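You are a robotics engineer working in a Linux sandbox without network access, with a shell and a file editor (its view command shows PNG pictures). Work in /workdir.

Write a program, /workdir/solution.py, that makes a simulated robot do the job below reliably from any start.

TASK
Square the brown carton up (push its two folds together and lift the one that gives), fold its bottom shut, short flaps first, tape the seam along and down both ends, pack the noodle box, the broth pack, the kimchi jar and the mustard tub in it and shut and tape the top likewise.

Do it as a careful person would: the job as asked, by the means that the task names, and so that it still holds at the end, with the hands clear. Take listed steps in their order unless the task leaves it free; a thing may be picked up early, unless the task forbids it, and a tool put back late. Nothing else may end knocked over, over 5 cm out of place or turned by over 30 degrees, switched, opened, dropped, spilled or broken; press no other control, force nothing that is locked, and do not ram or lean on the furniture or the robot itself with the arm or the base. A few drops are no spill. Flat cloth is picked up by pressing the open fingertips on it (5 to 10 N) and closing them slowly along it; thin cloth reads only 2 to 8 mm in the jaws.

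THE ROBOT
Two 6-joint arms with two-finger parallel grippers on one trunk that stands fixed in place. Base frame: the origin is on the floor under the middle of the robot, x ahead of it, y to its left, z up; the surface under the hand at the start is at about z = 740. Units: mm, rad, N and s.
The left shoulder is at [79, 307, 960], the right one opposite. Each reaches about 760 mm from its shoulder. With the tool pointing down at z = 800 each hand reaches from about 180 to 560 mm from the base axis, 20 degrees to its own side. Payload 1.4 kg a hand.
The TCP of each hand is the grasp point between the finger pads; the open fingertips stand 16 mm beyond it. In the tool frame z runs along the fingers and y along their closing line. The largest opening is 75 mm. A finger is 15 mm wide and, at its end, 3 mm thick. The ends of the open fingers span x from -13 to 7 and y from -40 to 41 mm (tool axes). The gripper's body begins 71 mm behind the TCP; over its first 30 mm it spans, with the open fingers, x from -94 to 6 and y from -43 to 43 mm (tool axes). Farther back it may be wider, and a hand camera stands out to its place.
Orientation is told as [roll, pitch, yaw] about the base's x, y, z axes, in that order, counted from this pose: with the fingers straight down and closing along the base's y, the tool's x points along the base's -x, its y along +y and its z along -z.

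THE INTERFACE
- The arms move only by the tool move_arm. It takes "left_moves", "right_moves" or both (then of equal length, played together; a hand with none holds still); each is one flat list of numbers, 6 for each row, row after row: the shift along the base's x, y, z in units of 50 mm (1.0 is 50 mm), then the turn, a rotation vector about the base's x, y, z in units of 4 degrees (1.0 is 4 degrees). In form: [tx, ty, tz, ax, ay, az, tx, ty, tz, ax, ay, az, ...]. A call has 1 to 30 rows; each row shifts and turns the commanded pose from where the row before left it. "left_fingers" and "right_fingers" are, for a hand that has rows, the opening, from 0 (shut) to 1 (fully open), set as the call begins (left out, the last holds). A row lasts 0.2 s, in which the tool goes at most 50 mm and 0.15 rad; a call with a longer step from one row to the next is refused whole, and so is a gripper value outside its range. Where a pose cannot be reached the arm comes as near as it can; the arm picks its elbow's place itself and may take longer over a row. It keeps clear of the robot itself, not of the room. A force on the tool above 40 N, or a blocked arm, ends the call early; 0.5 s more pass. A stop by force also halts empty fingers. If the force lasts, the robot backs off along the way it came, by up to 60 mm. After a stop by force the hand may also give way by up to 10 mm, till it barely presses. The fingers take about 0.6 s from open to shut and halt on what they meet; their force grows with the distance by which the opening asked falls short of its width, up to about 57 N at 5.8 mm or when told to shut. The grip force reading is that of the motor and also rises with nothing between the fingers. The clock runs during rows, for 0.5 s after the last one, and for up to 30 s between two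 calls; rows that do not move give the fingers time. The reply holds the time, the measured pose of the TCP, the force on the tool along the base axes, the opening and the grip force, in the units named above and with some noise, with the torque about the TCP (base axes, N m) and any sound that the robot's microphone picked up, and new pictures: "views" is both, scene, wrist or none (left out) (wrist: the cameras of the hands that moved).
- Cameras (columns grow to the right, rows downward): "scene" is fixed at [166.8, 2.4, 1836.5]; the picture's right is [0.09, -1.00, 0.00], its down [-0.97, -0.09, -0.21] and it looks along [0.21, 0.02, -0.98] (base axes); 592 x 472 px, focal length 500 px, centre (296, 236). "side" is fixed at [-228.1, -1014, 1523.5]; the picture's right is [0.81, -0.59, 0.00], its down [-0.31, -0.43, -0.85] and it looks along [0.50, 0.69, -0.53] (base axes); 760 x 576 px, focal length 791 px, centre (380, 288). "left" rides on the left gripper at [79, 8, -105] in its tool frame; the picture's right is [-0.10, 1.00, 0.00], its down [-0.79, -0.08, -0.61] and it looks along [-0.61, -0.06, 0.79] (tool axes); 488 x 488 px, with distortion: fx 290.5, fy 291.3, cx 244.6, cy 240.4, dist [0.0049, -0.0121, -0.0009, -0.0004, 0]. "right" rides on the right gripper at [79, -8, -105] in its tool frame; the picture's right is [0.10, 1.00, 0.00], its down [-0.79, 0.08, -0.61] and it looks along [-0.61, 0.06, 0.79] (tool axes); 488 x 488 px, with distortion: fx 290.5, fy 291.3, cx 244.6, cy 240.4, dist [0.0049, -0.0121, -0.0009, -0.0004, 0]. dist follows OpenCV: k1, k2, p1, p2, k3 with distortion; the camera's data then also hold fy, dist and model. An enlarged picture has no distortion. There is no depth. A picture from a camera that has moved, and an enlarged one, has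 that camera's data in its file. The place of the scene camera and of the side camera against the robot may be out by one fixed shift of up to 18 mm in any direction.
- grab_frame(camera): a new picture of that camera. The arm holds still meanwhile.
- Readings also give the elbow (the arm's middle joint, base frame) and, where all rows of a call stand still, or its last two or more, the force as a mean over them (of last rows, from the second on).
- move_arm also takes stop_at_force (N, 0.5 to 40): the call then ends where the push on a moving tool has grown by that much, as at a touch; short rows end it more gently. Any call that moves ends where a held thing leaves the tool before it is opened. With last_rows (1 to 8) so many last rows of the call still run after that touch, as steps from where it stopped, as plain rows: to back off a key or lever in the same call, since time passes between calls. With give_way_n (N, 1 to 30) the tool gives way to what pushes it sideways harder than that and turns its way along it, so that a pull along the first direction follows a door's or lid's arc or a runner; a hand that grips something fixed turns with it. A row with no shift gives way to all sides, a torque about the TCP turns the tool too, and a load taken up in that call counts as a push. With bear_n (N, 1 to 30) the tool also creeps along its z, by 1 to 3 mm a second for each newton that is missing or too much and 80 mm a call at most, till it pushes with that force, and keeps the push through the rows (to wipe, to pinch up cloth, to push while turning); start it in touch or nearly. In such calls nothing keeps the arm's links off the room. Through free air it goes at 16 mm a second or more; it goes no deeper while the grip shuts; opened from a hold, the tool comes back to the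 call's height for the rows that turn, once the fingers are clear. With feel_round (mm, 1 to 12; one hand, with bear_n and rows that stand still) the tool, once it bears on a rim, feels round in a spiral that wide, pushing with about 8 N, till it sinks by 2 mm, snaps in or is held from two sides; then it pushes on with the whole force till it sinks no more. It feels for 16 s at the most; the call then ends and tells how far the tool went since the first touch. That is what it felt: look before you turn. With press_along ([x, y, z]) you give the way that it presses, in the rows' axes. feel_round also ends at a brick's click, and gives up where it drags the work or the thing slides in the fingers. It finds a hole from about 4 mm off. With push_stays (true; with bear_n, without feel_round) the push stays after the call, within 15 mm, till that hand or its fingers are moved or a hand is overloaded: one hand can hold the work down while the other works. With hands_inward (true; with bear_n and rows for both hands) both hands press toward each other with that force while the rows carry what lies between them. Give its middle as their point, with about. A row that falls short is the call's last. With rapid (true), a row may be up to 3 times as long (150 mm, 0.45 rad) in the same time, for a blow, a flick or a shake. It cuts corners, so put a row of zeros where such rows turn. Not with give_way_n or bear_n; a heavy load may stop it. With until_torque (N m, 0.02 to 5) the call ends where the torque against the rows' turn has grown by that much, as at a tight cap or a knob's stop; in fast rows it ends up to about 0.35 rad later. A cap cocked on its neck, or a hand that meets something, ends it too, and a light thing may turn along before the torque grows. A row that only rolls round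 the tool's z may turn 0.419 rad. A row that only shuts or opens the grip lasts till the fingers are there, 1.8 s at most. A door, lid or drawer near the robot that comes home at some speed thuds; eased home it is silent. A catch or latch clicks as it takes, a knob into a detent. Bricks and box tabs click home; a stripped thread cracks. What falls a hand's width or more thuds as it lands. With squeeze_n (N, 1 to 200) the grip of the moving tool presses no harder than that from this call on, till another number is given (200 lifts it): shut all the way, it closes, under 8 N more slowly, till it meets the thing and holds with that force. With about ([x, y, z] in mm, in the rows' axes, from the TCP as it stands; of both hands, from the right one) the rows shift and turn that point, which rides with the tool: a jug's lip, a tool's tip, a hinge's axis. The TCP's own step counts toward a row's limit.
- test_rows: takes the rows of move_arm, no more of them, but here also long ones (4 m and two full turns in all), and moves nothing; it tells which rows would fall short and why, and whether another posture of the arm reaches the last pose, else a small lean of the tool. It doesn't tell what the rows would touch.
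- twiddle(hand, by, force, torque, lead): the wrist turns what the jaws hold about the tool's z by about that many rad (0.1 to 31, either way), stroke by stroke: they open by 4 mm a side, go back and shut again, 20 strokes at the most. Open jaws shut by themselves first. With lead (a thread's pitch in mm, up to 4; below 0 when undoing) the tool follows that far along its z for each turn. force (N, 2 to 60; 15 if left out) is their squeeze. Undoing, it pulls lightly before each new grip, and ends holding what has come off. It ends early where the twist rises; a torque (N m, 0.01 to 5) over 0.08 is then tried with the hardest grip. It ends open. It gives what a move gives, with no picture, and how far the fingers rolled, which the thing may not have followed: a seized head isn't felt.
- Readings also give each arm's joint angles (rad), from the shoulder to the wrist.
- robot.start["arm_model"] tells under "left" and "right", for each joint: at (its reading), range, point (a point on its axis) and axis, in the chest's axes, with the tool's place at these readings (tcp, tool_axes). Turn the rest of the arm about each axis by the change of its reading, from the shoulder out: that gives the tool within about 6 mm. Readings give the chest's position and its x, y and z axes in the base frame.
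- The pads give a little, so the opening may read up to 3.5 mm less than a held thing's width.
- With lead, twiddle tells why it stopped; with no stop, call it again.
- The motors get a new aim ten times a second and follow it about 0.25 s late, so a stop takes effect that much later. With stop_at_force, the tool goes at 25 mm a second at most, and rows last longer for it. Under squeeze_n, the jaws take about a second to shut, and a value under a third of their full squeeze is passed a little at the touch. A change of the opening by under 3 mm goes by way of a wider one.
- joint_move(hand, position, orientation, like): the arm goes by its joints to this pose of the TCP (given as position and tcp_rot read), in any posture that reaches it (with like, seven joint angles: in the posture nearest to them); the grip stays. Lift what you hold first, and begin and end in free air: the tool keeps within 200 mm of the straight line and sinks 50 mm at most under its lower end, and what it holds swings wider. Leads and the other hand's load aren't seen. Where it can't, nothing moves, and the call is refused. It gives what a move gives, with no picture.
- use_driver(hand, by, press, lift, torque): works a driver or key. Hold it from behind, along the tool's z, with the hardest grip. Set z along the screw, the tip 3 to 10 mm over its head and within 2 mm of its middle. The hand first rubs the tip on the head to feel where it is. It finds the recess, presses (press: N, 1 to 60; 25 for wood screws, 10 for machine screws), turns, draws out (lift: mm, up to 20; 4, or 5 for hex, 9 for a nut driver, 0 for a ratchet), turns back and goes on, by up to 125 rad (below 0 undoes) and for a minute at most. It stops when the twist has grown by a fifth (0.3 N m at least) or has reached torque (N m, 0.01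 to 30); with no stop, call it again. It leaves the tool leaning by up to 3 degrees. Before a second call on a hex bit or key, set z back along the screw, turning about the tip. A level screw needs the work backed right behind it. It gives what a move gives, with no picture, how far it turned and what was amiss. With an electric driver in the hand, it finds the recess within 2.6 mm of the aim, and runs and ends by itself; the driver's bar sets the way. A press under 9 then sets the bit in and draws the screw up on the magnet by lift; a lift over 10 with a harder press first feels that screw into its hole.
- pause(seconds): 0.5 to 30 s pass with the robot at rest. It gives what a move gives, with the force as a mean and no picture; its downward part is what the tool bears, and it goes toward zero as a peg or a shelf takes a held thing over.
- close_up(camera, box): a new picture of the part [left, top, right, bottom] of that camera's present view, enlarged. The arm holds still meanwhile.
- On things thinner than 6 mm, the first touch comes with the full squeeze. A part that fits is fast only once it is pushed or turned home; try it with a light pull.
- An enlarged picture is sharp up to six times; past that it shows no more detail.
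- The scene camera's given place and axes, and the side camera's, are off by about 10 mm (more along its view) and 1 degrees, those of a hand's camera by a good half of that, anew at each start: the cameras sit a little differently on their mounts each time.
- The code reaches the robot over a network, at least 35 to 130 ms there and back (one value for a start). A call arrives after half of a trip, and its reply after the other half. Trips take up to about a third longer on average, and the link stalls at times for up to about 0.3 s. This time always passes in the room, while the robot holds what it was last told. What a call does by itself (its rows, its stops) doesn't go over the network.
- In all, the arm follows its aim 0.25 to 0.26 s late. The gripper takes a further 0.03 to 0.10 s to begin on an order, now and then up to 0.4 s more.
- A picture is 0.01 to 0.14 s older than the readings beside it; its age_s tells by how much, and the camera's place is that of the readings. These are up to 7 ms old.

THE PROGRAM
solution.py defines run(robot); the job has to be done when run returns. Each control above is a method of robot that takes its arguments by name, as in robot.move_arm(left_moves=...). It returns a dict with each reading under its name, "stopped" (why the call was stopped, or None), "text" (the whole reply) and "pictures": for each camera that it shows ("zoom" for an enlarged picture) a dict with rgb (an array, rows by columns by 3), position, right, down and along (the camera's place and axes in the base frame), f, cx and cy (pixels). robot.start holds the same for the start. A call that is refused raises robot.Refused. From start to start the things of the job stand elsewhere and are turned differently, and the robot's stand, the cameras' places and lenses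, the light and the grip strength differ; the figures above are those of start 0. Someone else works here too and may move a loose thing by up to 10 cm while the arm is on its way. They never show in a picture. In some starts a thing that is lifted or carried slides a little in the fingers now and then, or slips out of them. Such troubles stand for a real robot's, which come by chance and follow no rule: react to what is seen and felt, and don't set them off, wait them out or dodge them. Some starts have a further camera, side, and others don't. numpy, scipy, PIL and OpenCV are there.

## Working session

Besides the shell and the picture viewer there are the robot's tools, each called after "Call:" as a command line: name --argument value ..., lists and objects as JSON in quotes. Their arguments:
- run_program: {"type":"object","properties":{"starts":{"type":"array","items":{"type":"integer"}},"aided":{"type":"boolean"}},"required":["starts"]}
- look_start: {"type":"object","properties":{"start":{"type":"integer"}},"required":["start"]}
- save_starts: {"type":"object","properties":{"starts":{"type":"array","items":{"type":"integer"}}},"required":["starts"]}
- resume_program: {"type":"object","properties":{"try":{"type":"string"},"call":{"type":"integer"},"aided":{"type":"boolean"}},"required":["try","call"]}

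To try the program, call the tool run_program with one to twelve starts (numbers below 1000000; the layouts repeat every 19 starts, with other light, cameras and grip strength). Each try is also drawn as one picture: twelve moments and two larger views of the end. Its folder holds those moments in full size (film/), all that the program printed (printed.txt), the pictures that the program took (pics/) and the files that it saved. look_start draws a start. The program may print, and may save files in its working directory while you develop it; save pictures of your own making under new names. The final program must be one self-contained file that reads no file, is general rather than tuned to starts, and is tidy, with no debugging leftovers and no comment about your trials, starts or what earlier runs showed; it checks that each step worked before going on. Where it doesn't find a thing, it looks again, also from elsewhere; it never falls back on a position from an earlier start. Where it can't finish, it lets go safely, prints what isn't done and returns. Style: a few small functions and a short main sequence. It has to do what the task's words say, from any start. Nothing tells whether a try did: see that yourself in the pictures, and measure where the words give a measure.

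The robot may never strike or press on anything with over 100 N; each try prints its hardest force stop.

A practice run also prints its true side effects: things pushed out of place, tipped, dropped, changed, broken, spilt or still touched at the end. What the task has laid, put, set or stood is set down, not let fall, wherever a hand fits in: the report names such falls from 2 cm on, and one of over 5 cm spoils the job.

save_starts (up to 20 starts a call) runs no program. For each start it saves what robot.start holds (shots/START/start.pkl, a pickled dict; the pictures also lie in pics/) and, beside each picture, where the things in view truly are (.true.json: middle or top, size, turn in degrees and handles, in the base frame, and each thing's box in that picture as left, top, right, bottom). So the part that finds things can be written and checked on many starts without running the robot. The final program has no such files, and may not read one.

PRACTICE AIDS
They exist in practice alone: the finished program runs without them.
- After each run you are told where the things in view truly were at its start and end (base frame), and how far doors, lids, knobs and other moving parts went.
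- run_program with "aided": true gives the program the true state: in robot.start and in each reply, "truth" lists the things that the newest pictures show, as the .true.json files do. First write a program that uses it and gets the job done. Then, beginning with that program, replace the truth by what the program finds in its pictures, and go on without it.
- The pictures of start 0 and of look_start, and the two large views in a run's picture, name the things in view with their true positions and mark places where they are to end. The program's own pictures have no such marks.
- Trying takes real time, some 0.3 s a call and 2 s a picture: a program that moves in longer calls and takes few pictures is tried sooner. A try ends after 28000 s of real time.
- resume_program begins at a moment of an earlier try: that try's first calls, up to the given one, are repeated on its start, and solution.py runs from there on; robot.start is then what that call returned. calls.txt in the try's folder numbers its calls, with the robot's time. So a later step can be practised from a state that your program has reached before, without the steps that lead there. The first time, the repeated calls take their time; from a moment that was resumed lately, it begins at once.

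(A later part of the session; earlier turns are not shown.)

```bash
cd /workdir && cat src/goods.py && cat src/main.py
```

```text
# ---------------------------------------------------------------- handling the groceries

def filled(*parts):
    """The corners of convex parts and points between them."""
    return np.unique(np.vstack([(part + (part[:, None] - part) * k / 3).reshape(-1, 3) for part in parts for k in (0, 1)]), axis=0)


HAND_BODY = filled(block(102, 86, 23, vec(-47, 0, -85)), block(34, 50, 34, vec(80, 0, -139)), block(70, 70, 100, vec(-44, 0, -230)))
OPEN_FINGERS = np.vstack([filled(finger(side, OPENING)[1::2]) for side in (-1, 1)] + [block(101, 124, 10, vec(-45, 0, -62))])
OPEN_HAND = np.vstack([HAND_BODY, OPEN_FINGERS])
GRIP_DEPTH, SQUEEZE, CARRY_HEIGHT = 19, 18, 875

# Where each thing goes: toward the robot from the carton's middle, the height of what it stands on, the azimuth
# of the hand's camera, and how deep the hand can go between the flaps. Tall things keep clear of the short flaps.
PACKING = {'noodle box': (-24, 8, -90, 37), 'broth pack': (-24, 42, -90, 37),
           'kimchi jar': (40, 4, 180, 58), 'mustard tub': (40, 64, 180, 58)}


def footprint(name, place):
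    length, width, _ = GROCERIES[name].size
    if GROCERIES[name].period == 1:
        return place.world(np.vstack([drum(length * k / 2, 0)[::2] for k in range(3)]))
    return place.world(np.array([(a, b, 0) for a in np.linspace(-0.5, 0.5, 11) * length for b in np.linspace(-0.5, 0.5, 4) * width]))


def obstacles(scene, but):
    """The carton, the robot's platform and the groceries other than one."""
    zones = [PLATFORM, Zone(scene.carton, *scene.shape.size)]
    for name, place in scene.things.items():
        if name != but and place:
            length, width, height = GROCERIES[name].size
            round_one = GROCERIES[name].period == 1
            zones.append(Zone(place, 0, 0, height, width / 2) if round_one else Zone(place, length, width, height))
    return zones


def grasps(name, leans=(0,), rolls=(0,)):
    """Ways to grip a thing from above, each as its awkwardness, the fingertips' place and the tool's axes in its frame."""
    length, _, height = GROCERIES[name].size
    step = 20 if GROCERIES[name].period == 1 else 180 if length > OPENING else 90
    return [(lean / 10 + abs(roll) / 2, (height - GRIP_DEPTH - lean / 5) * Z,
             turn(Z, azimuth) @ turn(Y, -lean) @ turn(X, roll) @ DOWN)
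            for lean, roll, azimuth in product(leans, rolls, range(0, 360, step))]


def effort(scene, hand, zones, place, grasp):
    """How awkward a grasp is at a place, by its lean and by what the hand comes near; infinite where it cannot be made."""
    awkward, P, R = grasp[0], place.world(grasp[1]), place.axes @ grasp[2]
    if not hand.reaches(P, R):
        return np.inf
    points = P + (OPEN_HAND - TIP) @ R.T
    gap = min(points[:, 2].min() - TABLE, *[zone.gap(points) for zone in zones])
    behind = (scene.leaflet.local(points) @ vec(1, 0, -0.45)).max()
    return np.inf if gap < 3 else awkward + max(15 - gap, 0) / 2 + np.clip(behind + 15, 0, 50) / 5


def packing_grasp(scene, name, place):
    """The best upright grasp of the right hand that suits the thing's place in the carton, or None."""
    zones, choices = obstacles(scene, name), grasps(name)
    if GROCERIES[name].period > 1:
        choices = choices[1::2] if name == 'broth pack' else choices
    costs = [effort(scene, scene.rig.right, zones, place, grasp) for grasp in choices]
    return choices[np.argmin(costs)] if min(costs) < 5 else None


def plan_move(scene, name, drawback):
    """A grasp of the left hand, and the best free place to which it can bring a thing with it."""
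    hand, start, zones = scene.rig.left, scene.things[name], obstacles(scene, name)
    picks = [(effort(scene, hand, zones, start, grasp), grasp) for grasp in grasps(name, range(0, 51, 10), (0, -10, 10))]
    picks = sorted((pick for pick in picks if pick[0] < np.inf), key=lambda pick: pick[0])[:12]
    check(picks, 'the %s cannot be gripped where it stands' % name)
    best = (np.inf, None, None)
    spots = sorted(product(range(200, 640, 12), range(-60, 420, 12)), key=lambda spot: start.distance(Frame(*spot)))
    for spot, by in product(spots, sorted(range(-90, 91, 15), key=abs)):
        place = Frame(*spot, start.azimuth + by)
        way = start.distance(place) / 60 + abs(by) / 60 + max(norm(place.origin[:2] - SHOULDER['left'][:2]) - 440, 0) / 20
        if way + picks[0][0] >= best[0]:
            continue
        points = footprint(name, place)
        room = min(scene.room_at(points), min(zone.gap(points) for zone in zones) - 6)
        way += drawback(place) + max(24 - room, 0) / 2 if room > 9 else np.inf
        for cost, grasp in picks:
            if way + cost < best[0]:
                cost += way + effort(scene, hand, zones, place, grasp) - grasp[0]
                best = min(best, (cost, grasp, place), key=lambda plan: plan[0])
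    check(best[1], 'there is no room for the %s' % name)
    return best[1:]


def locate(scene, name):
    """Where a thing stands; if the scene camera has not seen it, the left hand goes looking."""
    if scene.things[name] is None:
        places = [Frame(x, scene.carton.origin[1] + y) for y in (260, 430) for x in (380, 560, 260)]
        scene.things[name] = scene.search(scene.rig.left, GROCERIES[name], places)
        check(scene.things[name], 'the %s is not in sight' % name)
    return scene.things[name]


def pick_up(scene, hand, name, grasp, height):
    """Close in on a thing by the hand's camera and grip it; gives how high the table is by that hand's readings."""
    shape, place = GROCERIES[name], scene.things[name]

    def behind(distance):
        R = place.axes @ grasp[2]
        P = place.world(grasp[1]) - distance * R[:, 2]
        return P, hand.leaned(P, R)

    hand.go(*hand.route(*behind(70), height), jaws=OPENING)
    for radius, distances in ((130, (70, 32)), (25, (32, 0))):
        seen = scene.close_view(hand).find(shape, place, radius, 20, 3) or (place if radius == 25 else None)
        if not seen or seen.distance(scene.things[name]) > 35:
            scene.things[name] = seen and Frame(*seen.origin[:2], seen.azimuth)
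            raise Failed('the %s is not where it was' % name)
        place = Frame(*seen.origin[:2], seen.azimuth, np.clip(seen.origin[2], TABLE - 1, TABLE + 10))
        hand.go(*[hand.pose(*behind(distance)) for distance in distances], speed=90)
    hand.grip(0, rows=7, squeeze_n=SQUEEZE)
    width = shape.size[np.argmax(abs(grasp[2][:2, 1]))]
    check(abs(hand.width - width) < 7, 'the fingers missed the %s' % name)
    hand.holds, hand.source = name, behind(0)
    return place.origin[2]


def let_go(hand, drop, highest=np.inf):
    """Lower what a hand holds till it stands, which it should within a drop, and open the jaws a little."""
    check(hand.width > 25, 'the %s slipped out of the fingers' % hand.holds)
    check(hand.lower(drop, 4)[2] < highest, 'the %s would not go down to its place' % hand.holds)
    hand.grip(hand.width + 10, rows=3)
    hand.holds = None


def put_back(hand):
    """Set what a hand holds down where it was picked up."""
    P, R = hand.source
    hand.go(*hand.route(P + 12 * Z, R, max(hand.where()[2], TABLE + UPRIGHT + FLAP + 80)), speed=120)
    let_go(hand, 40)


def move_aside(scene, name, drawback):
    hand = scene.rig.left
    locate(scene, name)
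    grasp, place = plan_move(scene, name, drawback)
    table = pick_up(scene, hand, name, grasp, CARRY_HEIGHT)
    P, R = place.world(grasp[1]) + (table - TABLE + 12) * Z, place.axes @ grasp[2]
    hand.go(*hand.route(P, R, P[2] + 70), speed=150)
    let_go(hand, 40)
    scene.things[name] = place
    hand.leave(-45 * R[:, 2], speed=100)
    hand.go(*hand.rise(CARRY_HEIGHT))


def clear(scene, zones, keep=()):
    """Move the groceries that stand in these zones, if possible to where they will not be in the way again."""
    def gap(name, place, zones):
        return min(zone.gap(footprint(name, place)) for zone in zones)

    def drawback(place):
        return np.inf if gap(name, place, zones + [turning_zone(scene)]) < 10 else 4 * (gap(name, place, [handover_zone(scene)]) < 10)

    for name in sorted(scene.things, key=lambda name: -locate(scene, name).origin[1]):
        if name not in keep and gap(name, scene.things[name], zones) == 0:
            persist(scene, move_aside, name, drawback)


def turning_zone(scene):
    return Zone(scene.station, 0, 0, margin=165)


def handover_zone(scene):
    return Zone(scene.station.moved(205, 50), 90, 170)


def bring_near(scene, name):
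    """Have the left hand bring a thing to where the right one can grip it for packing."""
    def drawback(place):
        return 0 if place.origin[1] < 200 and packing_grasp(scene, name, place) else np.inf

    try:
        plan_move(scene, name, drawback)
    except Failed:
        clear(scene, [handover_zone(scene)], keep=[name])
    move_aside(scene, name, drawback)


def pack(scene, name):
    """Put a thing into the carton with the right hand."""
    hand, box = scene.rig.right, scene.find_carton()
    for _ in range(2):
        if not packing_grasp(scene, name, locate(scene, name)):
            bring_near(scene, name)
            box = scene.find_carton()
    grasp, rim = packing_grasp(scene, name, scene.things[name]), TABLE + UPRIGHT + FLAP
    check(grasp, 'the right hand cannot grip the %s' % name)
    table = pick_up(scene, hand, name, grasp, rim + 35)
    across, floor, camera, deepest = PACKING[name]
    R, foot = aim(-Z, turn(Z, box.azimuth + camera - 90) @ X), TIP + grasp[1][2] * Z
    spot = box.moved(5 * (camera == -90), across, table - TABLE)
    hand.go(*hand.route(box.at(0, across / 2, UPRIGHT + 45), R, rim + 25, foot), speed=150)
    hand.go(*hand.line(spot.at(z=UPRIGHT + 40), spot.at(z=max(floor, deepest - grasp[1][2]) + 35), R, foot), speed=100)
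    let_go(hand, 60, table + floor + grasp[1][2] + 24)
    del scene.things[name]
    hand.go(*hand.rise(rim + 35), speed=120)


# ---------------------------------------------------------------- the job

TAPING_AZIMUTH = 141


def back_off(scene):
    """After a mishap: set down what is held, take the hands up and away, and look again."""
    rig = scene.rig
    for hand in rig.hands:
        if hand.holds and hand.width > 10:
            hand.touch((TABLE - hand.where()[2]) * Z, 6)
        hand.holds, hand.weight = None, 0
        hand.grip(max(hand.width + 12, 30))
        hand.leave(-50 * hand.axes[:, 2], speed=100)
        hand.go(*hand.rise(TABLE + scene.shape.size[2] + 60))
    scene.look()
    if scene.leaflet:
        scene.find_groceries()


def persist(scene, step, *args, tries=3):
    """Do a step, and do it again if it fails."""
    for _ in range(tries - 1):
        try:
            return step(scene, *args)
        except (Failed, scene.rig.robot.Refused) as mishap:
            print('Trying again:', mishap)
            back_off(scene)
    return step(scene, *args)


def survey(scene):
    """Place the scene camera, and find the carton, the groceries, the table's limits and the tape gun."""
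    scene.place_camera()
    scene.look()
    scene.carton = scene.view.find(FLAT, scene.carton, 300)
    check(scene.carton, 'the flat carton is not in sight')
    scene.find_limits()
    scene.find_decoys()
    scene.mark_bare(FLAT, scene.carton)
    scene.find_groceries()
    gun = Gun(scene)
    choose_station(scene, gun.home)
    return gun


def shut(scene, gun, height, squeeze):
    fold(scene, height)
    persist(scene, swivel, height, TAPING_AZIMUTH, squeeze)
    tape(scene, gun, height)


def run(robot):
    scene = Scene(Rig(robot))
    gun = persist(scene, survey)
    persist(scene, square_up, gun.home)
    stand_up(scene)
    shut(scene, gun, UPTURNED, 4)
    persist(scene, swivel, UPTURNED, 92, 4)
    turn_over(scene)
    for name in PACKING:
        persist(scene, pack, name)
    scene.find_carton(scene.shape, scene.carton)
    shut(scene, gun, UPRIGHT, 8)
    gun.lay(gun.home)
    scene.rig.park()
```

```bash
cd /workdir && cat src/tape.py && cat src/vision.py
```

```text
# ---------------------------------------------------------------- taping

class Gun:
    """The tape gun. Its frame starts in the handle, with its length toward the roller."""

    ROLL, ROLLER, WEIGHT_AT, HALF_WIDTH = vec(130, 26, 0), vec(234, -35, 29), vec(118, 10, 29), 23
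    CARRY = vec(25, 0, 27), DOWN
    WORK = vec(50, 0, 27), aim(vec(0.4, 0, -1), X)

    def __init__(self, scene):
        self.scene, self.hand = scene, scene.rig.right
        self.roller = self.WORK[1].T @ (self.ROLLER - self.WORK[0])
        self.place = self.home = self.search(Frame(scene.edge.at(150)[0], scene.carton.origin[1] - 300))
        self.hand.go(*self.hand.rise(960))

    def search(self, near):
        found = self.scene.search(self.hand, GUN, [near.moved(a, b) for b in (0, -120, 120) for a in (0, 120)])
        check(found, 'the tape gun is not in sight')
        return found

    def seize(self, grip):
        """Close in on the handle by the hand's camera and grip it."""
        hand, place = self.hand, self.place
        for above in (75, 75, 40):
            hand.go(*hand.route(place.world(grip[0]) + above * Z, place.axes @ grip[1], TABLE + 27 + above, TCP), jaws=OPENING)
            seen = self.scene.close_view(hand).find(GUN, place, 130, 20, 3) or self.search(place)
            moved, place = seen.distance(place), seen
        self.place = Frame(*place.origin[:2], place.azimuth)
        check(moved < 15, 'the tape gun is not where it was')
        self.place.origin[2] = np.clip(place.origin[2], TABLE - 6, TABLE + 6)
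        hand.go(self.lying(self.place, grip, 0), jaws=50, speed=80)
        hand.grip(0, rows=5, squeeze_n=200)
        check(17 < hand.width < 27, 'the fingers missed the tape gun')
        hand.holds, hand.weight, hand.centre = 'tape gun', 3.8, grip[1].T @ (self.WEIGHT_AT - grip[0])

    def lying(self, place, grip, lift):
        P = place.world(grip[0]) + lift * Z
        return self.hand.pose(P, self.hand.leaned(P, place.axes @ grip[1], TCP), point=TCP)

    def release(self, place, grip):
        hand = self.hand
        hand.go(self.lying(place, grip, 12), speed=120)
        hand.weight = 0
        hand.go(self.lying(place, grip, -1), speed=40)
        hand.grip(60)
        hand.holds, self.place = None, place
        hand.go(self.lying(place, grip, 100))

    def lay(self, goal):
        """Shift and turn the gun on the table."""
        self.seize(self.CARRY)
        start, goal = self.place, goal.moved(z=self.place.origin[2] - goal.origin[2])
        rolls = [place.moved(*self.ROLL) for place in (start, goal)]
        self.hand.go(*[self.lying(rolls[0].toward(rolls[1], k / 5).moved(*-self.ROLL), self.CARRY, 14) for k in range(6)], speed=120)
        self.release(goal, self.CARRY)

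    def ready_place(self):
        """Where the gun must lie for the wrist to grip it the other way round, as taping needs."""
        x, y, _ = self.home.world(self.ROLL) - SHOULDER['right']
        y = min(y + 30, self.scene.station.origin[1] - SHOULDER['right'][1] - 260)
        x = min(x, np.sqrt(480 ** 2 - y ** 2))
        return Frame(*SHOULDER['right'][:2] + (x, y), azimuth_of((x, y)) + 66).moved(*-self.ROLL)

    def standing(self, seam, tilt):
        """The tool's axes with the gun on a seam, its handle leaning ahead by a tilt."""
        length, side = -cos(tilt) * Z - sin(tilt) * seam.along, sin(tilt) * Z - cos(tilt) * seam.along
        return np.column_stack([length, side, np.cross(length, side)]) @ self.WORK[1]

    def waiting(self, seam):
        return self.hand.pose(vec(*seam.at(-60, 190)[:2], 1030), self.standing(seam, 25), point=self.roller)

    def take(self, seam):
        ready = self.ready_place()
        if self.place.distance(ready) > 40 or self.place.azimuth < ready.azimuth - 8:
            self.lay(ready)
        self.seize(self.WORK)
        lifted = self.lying(self.place, self.WORK, 150)
        self.hand.go(self.lying(self.place, self.WORK, 60), lifted, *self.hand.swing(self.waiting(seam), lifted), speed=150)

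    def put_down(self, seam):
        self.hand.go(self.waiting(seam))
        self.hand.go(*self.hand.swing(self.lying(self.place, self.WORK, 150)))
        self.release(self.place, self.WORK)
        self.hand.go(*self.hand.rise(930))


class Strip:
    """One strip of tape, laid by feel. Places are along the seam, across it and above it; tilts are the gun's."""

    def __init__(self, gun, seam):
        self.gun, self.hand, self.seam, self.drift = gun, gun.hand, seam, ZERO

    def where(self):
        return self.seam.local(self.hand.where(self.gun.roller))

    def aim(self, place, tilt, push=ZERO):
        return self.hand.pose(self.seam.world(place), self.gun.standing(self.seam, tilt), self.seam.axes @ push, self.gun.roller)

    def go(self, *steps, speed=70):
        self.hand.go(*[self.aim(vec(*place), tilt) for *place, tilt in steps], speed=speed)

    def feel(self, place, tilt, push, tries=6):
        R = self.gun.standing(self.seam, tilt)
        return self.seam.local(self.hand.bear(self.seam.world(place), R, self.seam.axes @ push, self.gun.roller, tries))

    def roll(self, steps, inward, force=6.5):
        """Roll through places on a face of the carton, pressing on it; gives how often tape was heard to unroll."""
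        def level(v):
            return v - (v @ inward) * inward

        start, heard = self.where(), len(self.hand.rig.heard)
        self.drift = level(self.drift)
        for *place, tilt in steps:
            place = self.where() + level(place - self.where())
            self.hand.go(self.aim(place - self.drift, tilt, force * inward), speed=60)
            self.drift = np.clip(self.drift + level(self.where() - place) / 2, -15, 15)
            check(abs((self.where() - start) @ inward) < 25, 'the tape gun ran off the carton')
        return self.hand.rig.heard[heard:].count('rip')

    def line_up(self):
        """Find the seam by touching the long wall twice with the end of the roller."""
        touches = []
        for along in (50, -70):
            self.go((along, 130, -18, 20), speed=200)
            touches.append(self.feel(vec(along, 118, -18), 20, -2.5 * Y))
            self.go((*touches[-1] + 15 * Y, 20))
        wall = Frame(*self.seam.world(np.mean(touches, 0))[:2], self.seam.azimuth + azimuth_of(touches[0] - touches[1]), self.seam.origin[2])
        self.seam = wall.moved(wall.local(self.seam.origin)[0], -Gun.HALF_WIDTH - OUTER_SHORT / 2)

    def up_first_end(self):
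        self.go((-160, 90, -10, 10), (-160, 0, -52, 10), speed=200)
        self.seam = self.seam.moved(self.feel(vec(-135, 0, -52), 10, 2.5 * X)[0] + 123.5)
        return self.roll([(0, 0, z, 10) for z in (-56, -46, -36, -26, -16, -7)], X)

    def onto_top(self):
        self.go((-126, 0, -5, 10), (-126, 0, 22, 14), (-106, 0, 24, 18))
        self.feel(vec(-106, 0, 15), 18, -3 * Z)

    def along_top(self, first, last):
        places = np.linspace(first, last, 2 + (last - first) // 15)
        return self.roll([(along, 0, 0, np.interp(along, (-20, 55), (18, 40))) for along in places], -Z)

    def down_last_end(self):
        self.seam = self.seam.moved(z=self.where()[2] - 9.5)
        self.go((108, 0, 22, 43), (140, 0, 22, 50), (140, 0, -22, 50))
        self.drift = self.where() - (140, 0, -22)
        self.feel(vec(122, 0, -22) - self.drift, 50, -1.5 * X, 4)
        return self.roll([(0, 0, -18, 50)], -X, 3.5) + self.roll([(0, 0, z, 50) for z in range(-16, -57, -8)], -X)

    def cut(self):
        """Tip the gun onto its blade and take it away; True where the tape was heard to snap."""
        heard = self.hand.rig.heard
        snaps = heard.count('snap')
        for tilt in (44, 36, 28, 20):
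            if heard.count('snap') == snaps:
                self.roll([(0, 0, -56, tilt)], -X, 4)
        self.go((*self.where() + 20 * X, 30))
        self.go((self.where()[0], 0, 70, 30), speed=150)
        return heard.count('snap') > snaps


def hold_both_flaps(hand, seam):
    """Press both long flaps shut, one with each finger."""
    R = aim(slant(-seam.along, 42), seam.along)
    hand.go(*hand.swing(hand.pose(seam.at(20, 0, 110), R)), jaws=OPENING)
    hand.go(*[hand.pose(seam.at(20, 0, z), R, -push * Z) for z, push in ((55, 0), (25, 5), (12, 10))], speed=60)
    hand.go(hand.pose(seam.at(20), R, -22 * Z), jaws=41, speed=25)
    check(abs(seam.local(hand.where())[2]) < 12, 'the long flaps would not shut')


def change_hold(hand, seam):
    """Take the hand off the seam and out of the gun's way; gives the aims that then hold the carton behind the gun."""
    R, P = aim(slant(-seam.along, 42), seam.along), seam.at(-35, -40)
    ways = (turn(Z, azimuth) @ X for azimuth in range(-95, -40, 5))
    Q = next((Q for Q in (aim(slant(way, 46), -way) for way in ways) if hand.reaches(P, Q)), R)
    hand.go(hand.pose(seam.at(20), R), hand.pose(seam.at(20, 0, 35), R), hand.pose(seam.at(0, -90, 40), Q), speed=120)
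    return [hand.pose(P + 25 * Z, Q), hand.pose(P + 2 * Z, Q), hand.pose(P, Q, -22 * Z)]


def tape(scene, gun, height):
    """Tape the seam: up one end, along the top and down the other end, while the left hand holds the carton."""
    left, strip = scene.rig.left, Strip(gun, scene.carton.moved(z=height))
    gun.take(strip.seam)
    hold_both_flaps(left, strip.seam)
    strip.line_up()
    check(strip.up_first_end() >= 2, 'the tape did not stick to the first end')
    strip.onto_top()
    laid = strip.along_top(-106, -73)
    hold = change_hold(left, strip.seam)
    laid += strip.along_top(-57, 55)
    left.go(*hold, speed=60)
    laid += strip.along_top(68, 106)
    check(laid >= 7, 'the tape did not stick along the seam')
    check(strip.down_last_end() >= 2, 'the tape did not stick to the last end')
    check(strip.cut(), 'the tape was not cut')
    left.go(*hold[::-1], speed=100)
    left.go(*left.rise(TABLE + height + 70))
    scene.rig.park(left)
    gun.put_down(strip.seam)
    scene.find_carton(carton(OUTER_LONG, OUTER_SHORT, height + CARD), scene.carton)


# ---------------------------------------------------------------- seeing

class Shape:
    """How a thing looks: its convex parts, the turn after which they look the same, its own colour and
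    that colour's share of it, and the colours inside and outside its outline."""

    def __init__(self, parts, period, colour, share, inside='thing', outside='table'):
        self.parts, self.period, self.colour, self.share = parts, period, colour, share
        self.inside, self.outside = inside, outside
        self.size = np.ptp(np.vstack(parts), axis=0)


class View:
    """A picture with its camera, sorted by colour."""

    def __init__(self, picture, shift=ZERO):
        self.origin = picture['position'] + shift
        self.axes = np.column_stack([picture[k] for k in ('right', 'down', 'along')])
        self.lens = np.array([[picture['f'], 0, picture['cx']], [0, picture.get('fy', picture['f']), picture['cy']], Z])
        rgb = picture['rgb']
        if picture.get('dist') is not None:
            rgb = cv2.undistort(rgb, self.lens, np.array(picture['dist'], float))
        r, g, b = np.log(cv2.GaussianBlur(rgb.astype(np.float32), (0, 0), 0.7) + 12).transpose(2, 0, 1)
        green, warm, light = g - (r + b) / 2, (r - b) / 2, (r + g + b) / 3
        white = (abs(green) < 0.04) & (abs(warm) < 0.12) & (light > 4)
        if white.mean() > 0.003:
            warm = warm - np.median(warm[white])
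        table = (green > 0.1) & (abs(warm) < 0.1)
        light = light - (np.median(light[table]) if table.mean() > 0.01 else np.percentile(light, 70))
        table = (green - warm > np.interp(light, (-1, 0, 0.3), (0.1, 0.075, 0.04))) & (green + warm > 0.03) & (abs(warm) < 0.15)
        dark = (light < -0.35) & ~table & (abs(warm) < 0.13) & (green > -0.1)
        red = (green < -0.12) & (warm > 0.15)
        brown = (warm > 0.12) & (green > -0.06) & (green < 0.16) & ~table
        grey = (light < 0.1) & ~table & (abs(warm) < 0.1) & (green > -0.1)
        masks = {'table': table, 'dark': dark, 'light': ~dark, 'thing': ~table & ~dark, 'grey': grey, 'not grey': ~grey,
                 'red': red, 'not red': ~red & ~dark, 'brown': brown, 'not brown': ~brown,
                 'pale': (light > -0.1) & ~table & (abs(warm - 0.03) < 0.12) & (green > -0.05),
                 'tape': (warm > 0.25) & (green > 0.08) & (green < 0.62 * warm),
                 'blue': warm < -0.17, 'yellow': (green > 0.16) & (warm > 0.2)}
        self.masks = {name: mask.astype(np.float32) for name, mask in masks.items()}

    def project(self, P):
        seen = (P - self.origin) @ self.axes @ self.lens.T
        return seen[..., :2] / np.maximum(seen[..., 2:], 1)

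    def sample(self, mask, pixels):
        return cv2.remap(self.masks[mask], pixels.astype(np.float32), None, cv2.INTER_LINEAR)

    def outline(self, parts):
        """Points along the common outline of convex parts, and the way out at each in the picture."""
        points, normals, hulls = [], [], []
        for part in parts:
            pixels = self.project(part).astype(np.float32)
            hull = cv2.convexHull(pixels, returnPoints=False).ravel()
            hulls.append(pixels[hull])
            for i, j in zip(hull, np.roll(hull, -1)):
                step = pixels[j] - pixels[i]
                count = int(np.clip(norm(step) / 3, 1, 60))
                points += [part[i] + (part[j] - part[i]) * (k + 0.5) / count for k in range(count)]
                normals += [unit((step[1], -step[0]))] * count
        points, normals = np.array(points), np.array(normals)
        outer = [all(cv2.pointPolygonTest(hull, tuple(pixel), False) < 0 for hull in hulls) for pixel in self.project(points) + 3 * normals]
        return points[outer], normals[outer]

    def ignore(self, decoys):
        """Leave out pixels that are brown without the carton, and count what brown card encloses as carton."""
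        card = np.maximum(self.masks['brown'], self.masks['tape']) * ~decoys
        card = binary_fill_holes(cv2.morphologyEx(card, cv2.MORPH_CLOSE, np.ones((5, 5)))) | decoys
        self.masks['brown'], self.masks['not brown'] = (card & ~decoys).astype(np.float32), (~card).astype(np.float32)

    def edges(self, pixels, normals, reach, inside, outside):
        """How far out from each pixel the inside gives way to the outside, and whether it does."""
        steps = np.arange(-reach - 4, reach + 4.1, 0.5)
        lines = pixels[:, None] + steps[:, None] * normals[:, None]
        inner, outer = (uniform_filter1d(self.sample(mask, lines), 5) for mask in (inside, outside))
        score = inner[:, :-12] * outer[:, 12:] * (1 - 0.25 * abs(steps[6:-6]) / reach)
        best = steps[6:-6][score.argmax(1)]
        weight = score ** 4 * (abs(steps[6:-6] - best[:, None]) < 4) + 1e-9
        return weight @ steps[6:-6] / weight.sum(1), score.max(1) > 0.5

    def fit(self, parts, origin, axes, spread, reach, inside, outside):
        """Shift and turn a model till its outline lies on edges; spread: how far (mm, degrees) it may be off.
        Gives its origin, its axes and the share of its outline that was found."""
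        def posed(points, x):
            return origin + x[:3] + (points - origin) @ Rotation.from_rotvec(x[3:] * RAD).as_matrix().T

        parts, x = [origin + part @ axes.T for part in parts], np.zeros(6)
        pixel = norm(origin - self.origin) / self.lens[0, 0]
        for share in (1, 1, 0.6, 0.4, 0.25, 0.15, 0.1):
            points, normals = self.outline([posed(part, x) for part in parts])
            pixels = self.project(points)
            width = max(3.0, round(share * reach / pixel))
            gaps, found = self.edges(pixels, normals, width, inside, outside)
            points = origin + (points - origin - x[:3]) @ Rotation.from_rotvec(x[3:] * RAD).as_matrix()
            slopes = np.column_stack([((self.project(posed(points, x + d)) - pixels) * normals).sum(1) for d in np.eye(6)])
            step, prior = np.zeros(6), np.diag(30 / np.square(spread))
            for _ in range(4):
                weights = found / (1 + np.square((gaps - slopes @ step) / (0.4 * width)))
                step = np.linalg.solve(slopes.T * weights @ slopes + prior, slopes.T @ (weights * gaps) - prior @ x)
            x = x + step
        visible = np.mean(sum(self.sample(mask, pixels[:, None]) for mask in (inside, outside)) > 0.5)
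        support = np.mean(found & (abs(gaps - slopes @ step) < max(1.5, 2.5 / pixel))) / max(visible, 0.75)
        return origin + x[:3], Rotation.from_rotvec(x[3:] * RAD).as_matrix() @ axes, support

    def guesses(self, shape, near, radius):
        """The likeliest places of a shape within a radius, with their scores, from a map of the picture at its height."""
        cell = max(3.0, shape.size[:2].min() / 25)
        extent = int(np.linalg.norm(np.vstack(shape.parts)[:, :2], axis=1).max() / cell) + 6
        span = np.arange(-int(radius / cell) - extent, int(radius / cell) + extent + 1) * cell
        grid = np.stack(np.broadcast_arrays(near[0] + span, near[1] + span[:, None], TABLE + 0.7 * shape.size[2]), -1)
        maps = [self.sample(name, self.project(grid)) for name in (shape.colour, shape.inside, shape.outside)]
        azimuths, scores = np.arange(0, shape.period, 10), []
        for azimuth in azimuths:
            body = np.zeros((2 * extent + 1,) * 2, np.float32)
            for part in shape.parts:
                corners = np.round((part @ turn(Z, azimuth).T)[:, :2] / cell + extent).astype(np.int32)
                cv2.fillConvexPoly(body, cv2.convexHull(corners), 1)
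            rim = cv2.dilate(body, np.ones((9, 9))) - cv2.dilate(body, np.ones((3, 3)))
            colour, filled, free = (cv2.filter2D(m, -1, kernel / kernel.sum()) for m, kernel in zip(maps, (body, body, rim)))
            scores.append(np.minimum(colour / shape.share, 1) * filled ** 2 * (0.2 + free))
        best, guesses = np.max(scores, 0) * (np.hypot(span, span[:, None]) <= radius), []
        while best.max() > 0.15 and len(guesses) < 3:
            i, j = np.unravel_index(best.argmax(), best.shape)
            guesses.append((Frame(*grid[i, j, :2], azimuths[np.argmax([s[i, j] for s in scores])]), float(best[i, j])))
            cv2.circle(best, (int(j), int(i)), extent // 2, 0, -1)
        return guesses

    def match(self, shape, guess, depth, tilt):
        """The place near a guess where a shape fits, and the share of its outline found there."""
        spread, top = vec(30, 30, depth, tilt, tilt, 15), shape.size[2]
        origin, axes, support = self.fit(shape.parts, guess.origin, guess.axes, spread, 12 + top / 8, shape.inside, shape.outside)
        x, y, z = origin + top * (axes[:, 2] - Z)
        return Frame(x, y, azimuth_of(axes[:, 0]), z), support

    def misfit(self, shape, place):
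        """How wide (pixels) the border is, on average, in which a shape at a place and the picture differ."""
        body = np.zeros_like(self.masks[shape.inside])
        for part in shape.parts:
            cv2.fillConvexPoly(body, cv2.convexHull(np.round(16 * self.project(place.world(part))).astype(np.int32)), 1, shift=4)
        round_it = cv2.dilate(body, np.ones((61, 61))) - body
        return (body * self.masks[shape.outside] + round_it * self.masks[shape.inside]).sum() / (4 * np.sqrt(body.sum() + 1))

    def find(self, shape, near, radius, depth=1, tilt=0.01):
        """Where a shape stands, or None; depth and tilt: how far the table may seem out of place."""
        guesses = self.guesses(shape, near.origin, radius)
        guesses += [(guess.moved(by=near.azimuth - guess.azimuth), score) for guess, score in guesses[:1] if shape.period > 1]
        matches = [(*self.match(shape, guess, depth, tilt), score) for guess, score in guesses]
        frame, support, _ = max(matches, key=lambda m: m[1] * m[2], default=(None, 0, 0))
        return frame.facing(near.azimuth, shape.period) if support > 0.3 else None
```

```bash
cd /workdir && cat src/dev.py && cat exp/steps.py && cat tools/dry.py && cat build.sh sum.sh lg.sh mv.sh pv.sh
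```

```text
# ---- development helpers
import json, pickle, traceback, functools
np.set_printoptions(precision=1, suppress=True, linewidth=200)
_LOG = open('log.txt', 'a')
_RIG = []
def log(*a):
    print(*a, file=_LOG, flush=True)
def show(v):
    if isinstance(v, Frame): return 'F(%.0f,%.0f,%.0f|%.0f)' % (*v.origin, v.azimuth)
    if isinstance(v, np.ndarray): return str(np.round(v)).replace('. ', ' ').replace('.]', ']') if v.ndim == 1 else 'R'
    if isinstance(v, (tuple, list)): return '(' + ','.join(map(show, v[:4])) + ')'
    if isinstance(v, float): return '%.2f' % v
    if isinstance(v, (str, int, bool, np.bool_)) or v is None: return str(v)
    return v.side[0] if isinstance(v, Hand) else ''
def now(): return '%3.0f#%d' % (_RIG[0].last['t'], _RIG[0].robot.n) if _RIG else ''
def traced(owner, name, extra=None):
    f = owner[name] if isinstance(owner, dict) else getattr(owner, name)
    def g(*a, **k):
        head = name + ' ' + ' '.join(filter(None, map(show, a)))
        try: r = f(*a, **k)
        except Exception as e:
            log(now(), head, 'FAILED', type(e).__name__, str(e)[:150]); raise
        log(now(), head, '->', show(r), extra(*a) if extra else '')
        return r
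    if isinstance(owner, dict): owner[name] = g
    else: setattr(owner, name, g)
TRUTH = {}
class Counting:
    def __init__(self, robot, n=0):
        self.robot, self.n, self.start, self.Refused = robot, n, robot.start, robot.Refused
        self.note(robot.start)
    def note(self, r):
        self.seen = {t['name'].replace('brown carton ', ''): t for t in r.get('truth', [])}
        TRUTH.update(self.seen)
    def __getattr__(self, name):
        def call(**k):
            self.n += 1
            r = self.latest = getattr(self.robot, name)(**k); self.note(r)
            return r
        return call
_MOVES = open('moves.txt', 'a')
_BOX = [None]
def boxtruth():
    T = _RIG[0].robot.seen
    for a, b in (('front wall', 'back wall'), ('left wall', 'right wall')):
        if a in T and b in T:
            c = (vec(*T[a]['centre']) + T[b]['centre']) / 2; d = vec(*T[b]['centre']) - T[a]['centre']
            v = np.r_[c, (azimuth_of(d) + (90 if a[0] == 'f' else 0)) % 180]
            break
    else:
        t = T.get('inside top') or T.get('brown carton')
        if not t: return ''
        v = np.r_[t['centre'], t['yaw'] % 180]
    s = 'BOX' + show(v) + ' ' + ' '.join(x for x in angles().split('TRUE')[0].split() if not x.endswith('=90'))
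    if s == _BOX[0]: return ''
    _BOX[0] = s
    return s
_play = Rig.play
def _traced_play(rig, paths, *a, **k):
    try: return _play(rig, paths, *a, **k)
    finally:
        r = rig.last
        worst = {h: min(slack(h.side, *p) for p in path) for h, path in paths.items()}
        s = ' | '.join('%s tip%s F%s w%.0f%s' % (h.side[0], show(h.where()), show(h.read('force')), h.width, ' SLACK%.2f' % worst[h] if worst[h] < 0.01 else '') for h in paths)
        print(now(), traceback.extract_stack()[-3].name, s, str(r['stopped'] or '').replace('the force on the tool changed by as much as was asked', 'TOUCH')[:45 if 'asked' in str(r['stopped']) else 130], *[l for l in r['text'].split('\n') if 'heard' in l or 'reach' in l], boxtruth(), file=_MOVES, flush=True)
Rig.play = _traced_play
def angles():
    T = _RIG[0].robot.seen; s = []
    for n in ('right wall', 'left wall'):
        if n in T: s.append('%s=%.0f' % (n[0] + 'W', T[n]['now']))
    for e in ('bottom', 'top'):
        s += ['%s=%.0f' % (n[0] + e[0].upper(), T[k]['now']) for n in ('left', 'right', 'front', 'back') for k in ['%s %s flap' % (n, e)] if k in T and abs(T[k]['now']) > 3]
    if 'front wall' in T and 'back wall' in T: s.append('TRUE' + show((vec(*T['front wall']['centre']) + T['back wall']['centre']) / 2))
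    return ' '.join(s)
_N = [0]
def keep(tag, view, shapes=()):
    im = cv2.resize(view.rgb[..., ::-1], None, fx=1.5, fy=1.5)
    for shape, f in shapes:
        if f:
            for u in view.project(view.outline([f.world(p) for p in shape.parts])[0]): cv2.circle(im, (int((u[0] + .5) * 1.5), int((u[1] + .5) * 1.5)), 1, (255, 0, 255), -1)
    _N[0] += 1
    cv2.imwrite('s%02d_%s.jpg' % (_N[0], tag), im)
_view = View.__init__
_PICS = []
def _view_init(self, picture, shift=ZERO):
    _view(self, picture, shift)
    self.rgb = picture['rgb'] if picture.get('dist') is None else cv2.undistort(picture['rgb'], self.lens, np.array(picture['dist'], float))
    self.number = _RIG[0].robot.n
View.__init__ = _view_init
_find = View.find
def _view_find(self, shape, *a, **k):
    f = _find(self, shape, *a, **k)
    if self.rgb.shape[0] == self.rgb.shape[1]:
        name = ([n for n, s in GROCERIES.items() if s is shape] + ['red tape gun'])[0]; t = TRUTH.get(name)
        log(now(), '  wrist', name[:8], show(f), 'true', t and (t.get('handles', [t['centre']])[0], t['yaw'], t['tilt']))
        keep(name[:3], self, [(shape, f)])
    return f
View.find = _view_find
def _after_carton(scene, shape, near, *others):
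    keep('box', scene.view, [(scene.shape, scene.carton)] + [(GROCERIES[n], f) for n, f in scene.things.items()])
    return 'sup%.2f %s %s' % (scene.view.match(shape, scene.carton, 1, .01)[1], ' '.join('%.2f' % scene.match_carton(o, near)[1] for o in others), angles())
import os, glob, time
class _P(pickle.Pickler):
    def persistent_id(self, o):
        if isinstance(o, type) and globals().get(o.__name__) is o and o.__module__ == __name__: return o.__name__
class _U(pickle.Unpickler):
    def persistent_load(self, name): return globals()[name]
def _key(r): return np.r_[r['t'], r['left_position'], r['right_position']]
def save(scene, gun, k):
    rig = scene.rig; view, robot, last = scene.view, rig.robot, rig.last
    robot.pause(seconds=0.5); last = rig.last = robot.latest
    scene.view = rig.robot = rig.last = None
    name = '/workdir/states/%s_%d' % (os.path.basename(os.getcwd()), robot.n)
    with open(name + '.pkl', 'wb') as f: _P(f).dump((scene, gun, k, robot.n, TRUTH))
    np.save(name + '.npy', _key(last))
    scene.view, rig.robot, rig.last = view, robot, last
    log(now(), '======== SAVED step', k)
def load(robot):
    names = sorted(glob.glob('/workdir/states/*.npy'), reverse=True)
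    name = min(names, key=lambda n: round(norm((np.load(n) - _key(robot.start)) * (3, 1, 1, 1, 1, 1, 1))))
    scene, gun, k, n, truth = _U(open(name[:-3] + 'pkl', 'rb')).load()
    TRUTH.update(truth)
    scene.rig.robot, scene.rig.last = Counting(robot, n), robot.start
    _RIG[:] = [scene.rig]
    log('resumed', name, k, norm(np.load(name) - _key(robot.start)))
    return scene, gun, k
def stepper(steps, upto=99):
    def run(robot):
        t0 = time.time()
        try:
            if robot.start['t'] > 1: scene, gun, k = load(robot)
            else:
                scene = Scene(Rig(robot)); gun = persist(scene, survey); k = 0; save(scene, gun, 0)
            for k in range(k, min(upto, len(steps))):
                steps[k](scene, gun); save(scene, gun, k + 1)
        except Exception:
            log(''.join(traceback.format_exc().splitlines(True)[-9:])[-600:])
            try: snap('fail')
            except Exception: pass
        log('real time %.0f' % (time.time() - t0))
    return run
def snap(tag, camera='scene'):
    keep(tag, View(_RIG[0].picture(camera)))
_rig = Rig.__init__
def _rig_init(self, robot):
    _RIG[:] = [self]; _rig(self, Counting(robot))
Rig.__init__ = _rig_init
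traced(Scene, 'find_carton', _after_carton)
traced(Scene, 'place_camera', lambda s: show(s.shift))
traced(Scene, 'find_limits', lambda s: show(s.leaflet) + show(s.edge))
traced(Hand, 'bear')
for _n in ('line_up', 'up_first_end', 'along_top', 'down_last_end', 'cut'): traced(Strip, _n, lambda s, *a: show(s.seam))
for _n in ('seize', 'lay', 'take', 'put_down'): traced(Gun, _n, lambda s, *a: show(s.place) + ' w%.1f' % s.hand.width)
traced(globals(), 'survey', lambda s: show(s.station) + ' '.join(n[:3] + show(f) + str(TRUTH.get(n, {}).get('centre', '')) for n, f in s.things.items()))
traced(globals(), 'pick_up', lambda s, h, *a: 'w%.1f mount%s' % (h.width, show(h.mount)))
traced(globals(), 'let_go', lambda h, *a: show(h.where()))
for _n in ('pry', 'plan_move', 'drag', 'square_up', 'stand_up', 'fold_short_flaps', 'fold_long_flaps', 'swivel', 'turn_over', 'pack', 'hold_both_flaps', 'tape', 'back_off'): traced(globals(), _n)
def guarded(f):
    def run(robot):
        try: f(robot)
        except Exception: log(traceback.format_exc()[-700:])
    return run
_offset = fingertip_offset
def fingertip_offset(view, poses):
    d = _offset(view, poses); tips = np.vstack([finger(-1, 0), finger(1, 0)])
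    fits = [view.fit([tips], p + d, R, vec(15, 15, 0.01, 0.01, 0.01, 3), 12, 'grey', 'not grey') for p, R in poses]
    log('tips', *[show(f[0] - p) + '%.2f' % f[2] for f, (p, R) in zip(fits, poses)])
    keep('tips', view, [(Shape([p + d + tips @ R.T], 1, '', 1), Frame(0, 0, 0, 0)) for p, R in poses])
    return d
STEPS = [
    lambda s, g: persist(s, square_up, g.home),                      # 0
    lambda s, g: stand_up(s),                               # 1
    lambda s, g: fold(s, UPTURNED),                         # 2
    lambda s, g: persist(s, swivel, UPTURNED, TAPING_AZIMUTH, 4),    # 3
    lambda s, g: tape(s, g, UPTURNED),                      # 4
    lambda s, g: persist(s, swivel, UPTURNED, 92, 4),                # 5
    lambda s, g: turn_over(s),                              # 6
    lambda s, g: persist(s, pack, 'noodle box'),                     # 7
    lambda s, g: persist(s, pack, 'broth pack'),                     # 8
    lambda s, g: persist(s, pack, 'kimchi jar'),                     # 9
    lambda s, g: persist(s, pack, 'mustard tub'),                    # 10
    lambda s, g: (s.find_carton(s.shape, s.carton), fold(s, UPRIGHT)),   # 11
    lambda s, g: persist(s, swivel, UPRIGHT, TAPING_AZIMUTH, 8),     # 12
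    lambda s, g: tape(s, g, UPRIGHT),                       # 13
    lambda s, g: (g.lay(g.home), s.rig.park()),             # 14
]
run = stepper(STEPS)
# dry run: how far pose() has to leave the wanted orientation, over stations
exec(open('/workdir/tools/off.py').read())
import traceback, collections
WORST = collections.OrderedDict()
class Robot:
    Refused = KeyError
    def __init__(s):
        s.pose = {side: chain(side, vec(sg * 1.1, -0.25, 1.65, 1.35, 0, 0))[1] for side, sg in (('left', 1), ('right', -1))}
        s.start = s.reply()
    def reply(s):
        d = {'text': 'heard: rip rip snap', 'stopped': None, 't': 0}
        for side, (p, R) in s.pose.items():
            d[side + '_position'] = p; d[side + '_tcp_rot'] = Rotation.from_matrix(R @ DOWN.T).as_euler('xyz'); d[side + '_grip_width'] = 22
        return d
    def move_arm(s, **k):
        for side in s.pose:
            p, R = s.pose[side]
            for r in np.reshape(k.get(side + '_moves', []), (-1, 6)):
                p, R = p + 50 * r[:3], cv2.Rodrigues(r[3:] * 4 * RAD)[0] @ R
            s.pose[side] = p, R
        return s.reply()
    def pause(s, **k): return s.reply()
_pose = Hand.pose
def pose(self, P, R, push=ZERO, point=TIP):
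    out = _pose(self, P, R, push, point)
    st = [f for f in traceback.extract_stack() if f.filename == 'sol']
    if st[-1].name in ('sync',): return out
    q = posture(self.side, P, R, point); hinges, (p, Q) = chain(self.side, q)
    forces = [(P, push), (p + Q @ self.centre, self.weight * Z)]
    bend = vec(*[sum(axis @ np.cross(at - place, f) for at, f in forces) for axis, place in hinges]) / STIFFNESS
    q0 = joints(self.side, P - R @ point, R) + bend
    p, Q = chain(self.side, posture(self.side, P, R, point, bend))[1]
    a, e = norm(rotvec(Q @ R.T)) / RAD, norm(p + Q @ point - P)
    key = next(f for f in st[::-1] if f.name in TOPS); key = '%s:%d %s' % (key.name, key.lineno - FIRST[key.name], self.side[0])
    j = int(np.argmin(np.minimum(q0 - LIMITS[:, 0], LIMITS[:, 1] - q0)))
    if a > WORST.get(key, (LIM,))[0]: WORST[key] = (a, e, j + 1)
    return out
Hand.pose = pose
LIM = 4
TOPS = 'stand_up fold_short_flaps fold_long_flaps swivel turn_over take put_down hold_both_flaps change_hold line_up up_first_end onto_top along_top down_last_end cut tape square_up pry drag pack'.split()
FIRST = {}
for i, l in enumerate(_src.split('\n')):
    m = re.match(r'\s*def (\w+)', l)
    if m: FIRST[m[1]] = i + 1
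def check(c, m): pass
def clear(*a, **k): pass
Hand.bear = lambda s, P, R, push, point=TIP, tries=6: (s.go(s.pose(P, R, push, point)), P + 12 * unit(push))[1]
def find_carton(self, shape, near, *o):
    self.rig.park(); self.carton, self.shape = near.moved(*ERR), shape; return self.carton
Scene.find_carton = find_carton
def trial(x, y, err=(0, 0, 0, 0), steps='stand fold swivel tape back turn fold2 swivel2 tape2'):
    global ERR; ERR = err; WORST.clear()
    sc = Scene(Rig(Robot())); sc.station = Frame(x, y, 90); sc.carton = sc.station.moved(*err)
    gun = Gun.__new__(Gun); gun.scene, gun.hand = sc, sc.rig.right; gun.roller = gun.WORK[1].T @ (gun.ROLLER - gun.WORK[0])
    gun.home = Frame(x - 30, y - 340); gun.place = gun.ready_place()
    def seize(grip):
        gun.hand.go(gun.lying(gun.place, grip, 0)); gun.hand.weight, gun.hand.centre = 3.8, grip[1].T @ (gun.WEIGHT_AT - grip[0])
    gun.seize = seize
    todo = dict(stand=lambda: stand_up(sc), fold=lambda: fold(sc, UPTURNED), swivel=lambda: swivel(sc, UPTURNED, TAPING_AZIMUTH, 4), tape=lambda: tape(sc, gun, UPTURNED),
                back=lambda: swivel(sc, UPTURNED, 92, 4), turn=lambda: turn_over(sc), fold2=lambda: fold(sc, UPRIGHT), swivel2=lambda: swivel(sc, UPRIGHT, TAPING_AZIMUTH, 8), tape2=lambda: tape(sc, gun, UPRIGHT))
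    out = []
    for s in steps.split():
        WORST.clear(); todo[s]()
        if WORST: out.append('  %-7s ' % s + '; '.join('%s %.0f°%s J%d' % (k, a, ' %.0fmm' % e if e > 2 else '', j) for k, (a, e, j) in WORST.items()))
    print((x, y, err)); print('\n'.join(out))
if __name__ == '__main__':
    for x, y in ((370, -190), (400, -170), (430, -147), (400, -100)): trial(x, y)
#!/bin/bash
# build.sh [final | extra files...] : concatenates src files into solution.py
cd /workdir; S="src/kin.py src/motion.py src/vision.py src/scene.py src/goods.py src/carton.py src/tape.py src/main.py"
if [ "$1" = final ]; then cat $S > solution.py; else cat $S src/dev.py "$@" > solution.py; fi
mkdir -p /tmp/chk; cd /tmp/chk; python3 -c "import runpy; assert runpy.run_path('/workdir/solution.py')['run']" && python3 /workdir/tools/names.py && echo built
#!/bin/bash
# sum.sh RUN : one line or so per start
cd /workdir; for d in $(ls -d runs/$1_start* | sort -t t -k3 -n); do n=${d##*start}; echo "$n (L$((n%19))) $(grep -o 'SAVED step.*' $d/log.txt | tail -1) $(tail -1 $d/log.txt) sim $(grep -o '^ *[0-9]*#[0-9]*' $d/log.txt | tail -1)"; grep -E "FAILED" $d/log.txt | awk '{k=$0; sub(/^[^F]*FAILED/,"",k); sub(/.*FAILED/,"",k); if (k!=p) print "     " $0; p=k}' | cut -c1-${W:-200}; done
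#!/bin/bash
# lg.sh start [lines] : log of the newest run of a start
cd /workdir; d=$(ls -d runs/*_start$1 | tail -1); echo "== $d"; tail -${2:-60} $d/log.txt | cut -c1-${W:-190}
#!/bin/bash
# mv.sh start pattern : moves of the newest run
cd /workdir; d=$(ls -d runs/*_start$1 | tail -1); grep -E "${2:-.}" $d/moves.txt | tail -${3:-40} | cut -c1-${W:-190}
#!/bin/bash
# pv.sh cols scale start:glob ... : montage of saved pictures of the newest runs
cd /workdir; c=$1; s=$2; shift 2; f=""; for a in "$@"; do d=$(ls -d runs/*_start${a%%:*} | tail -1); f="$f $(ls $d/${a#*:})"; done; python3 tools/cat.py view/a.png $c $s $f
```

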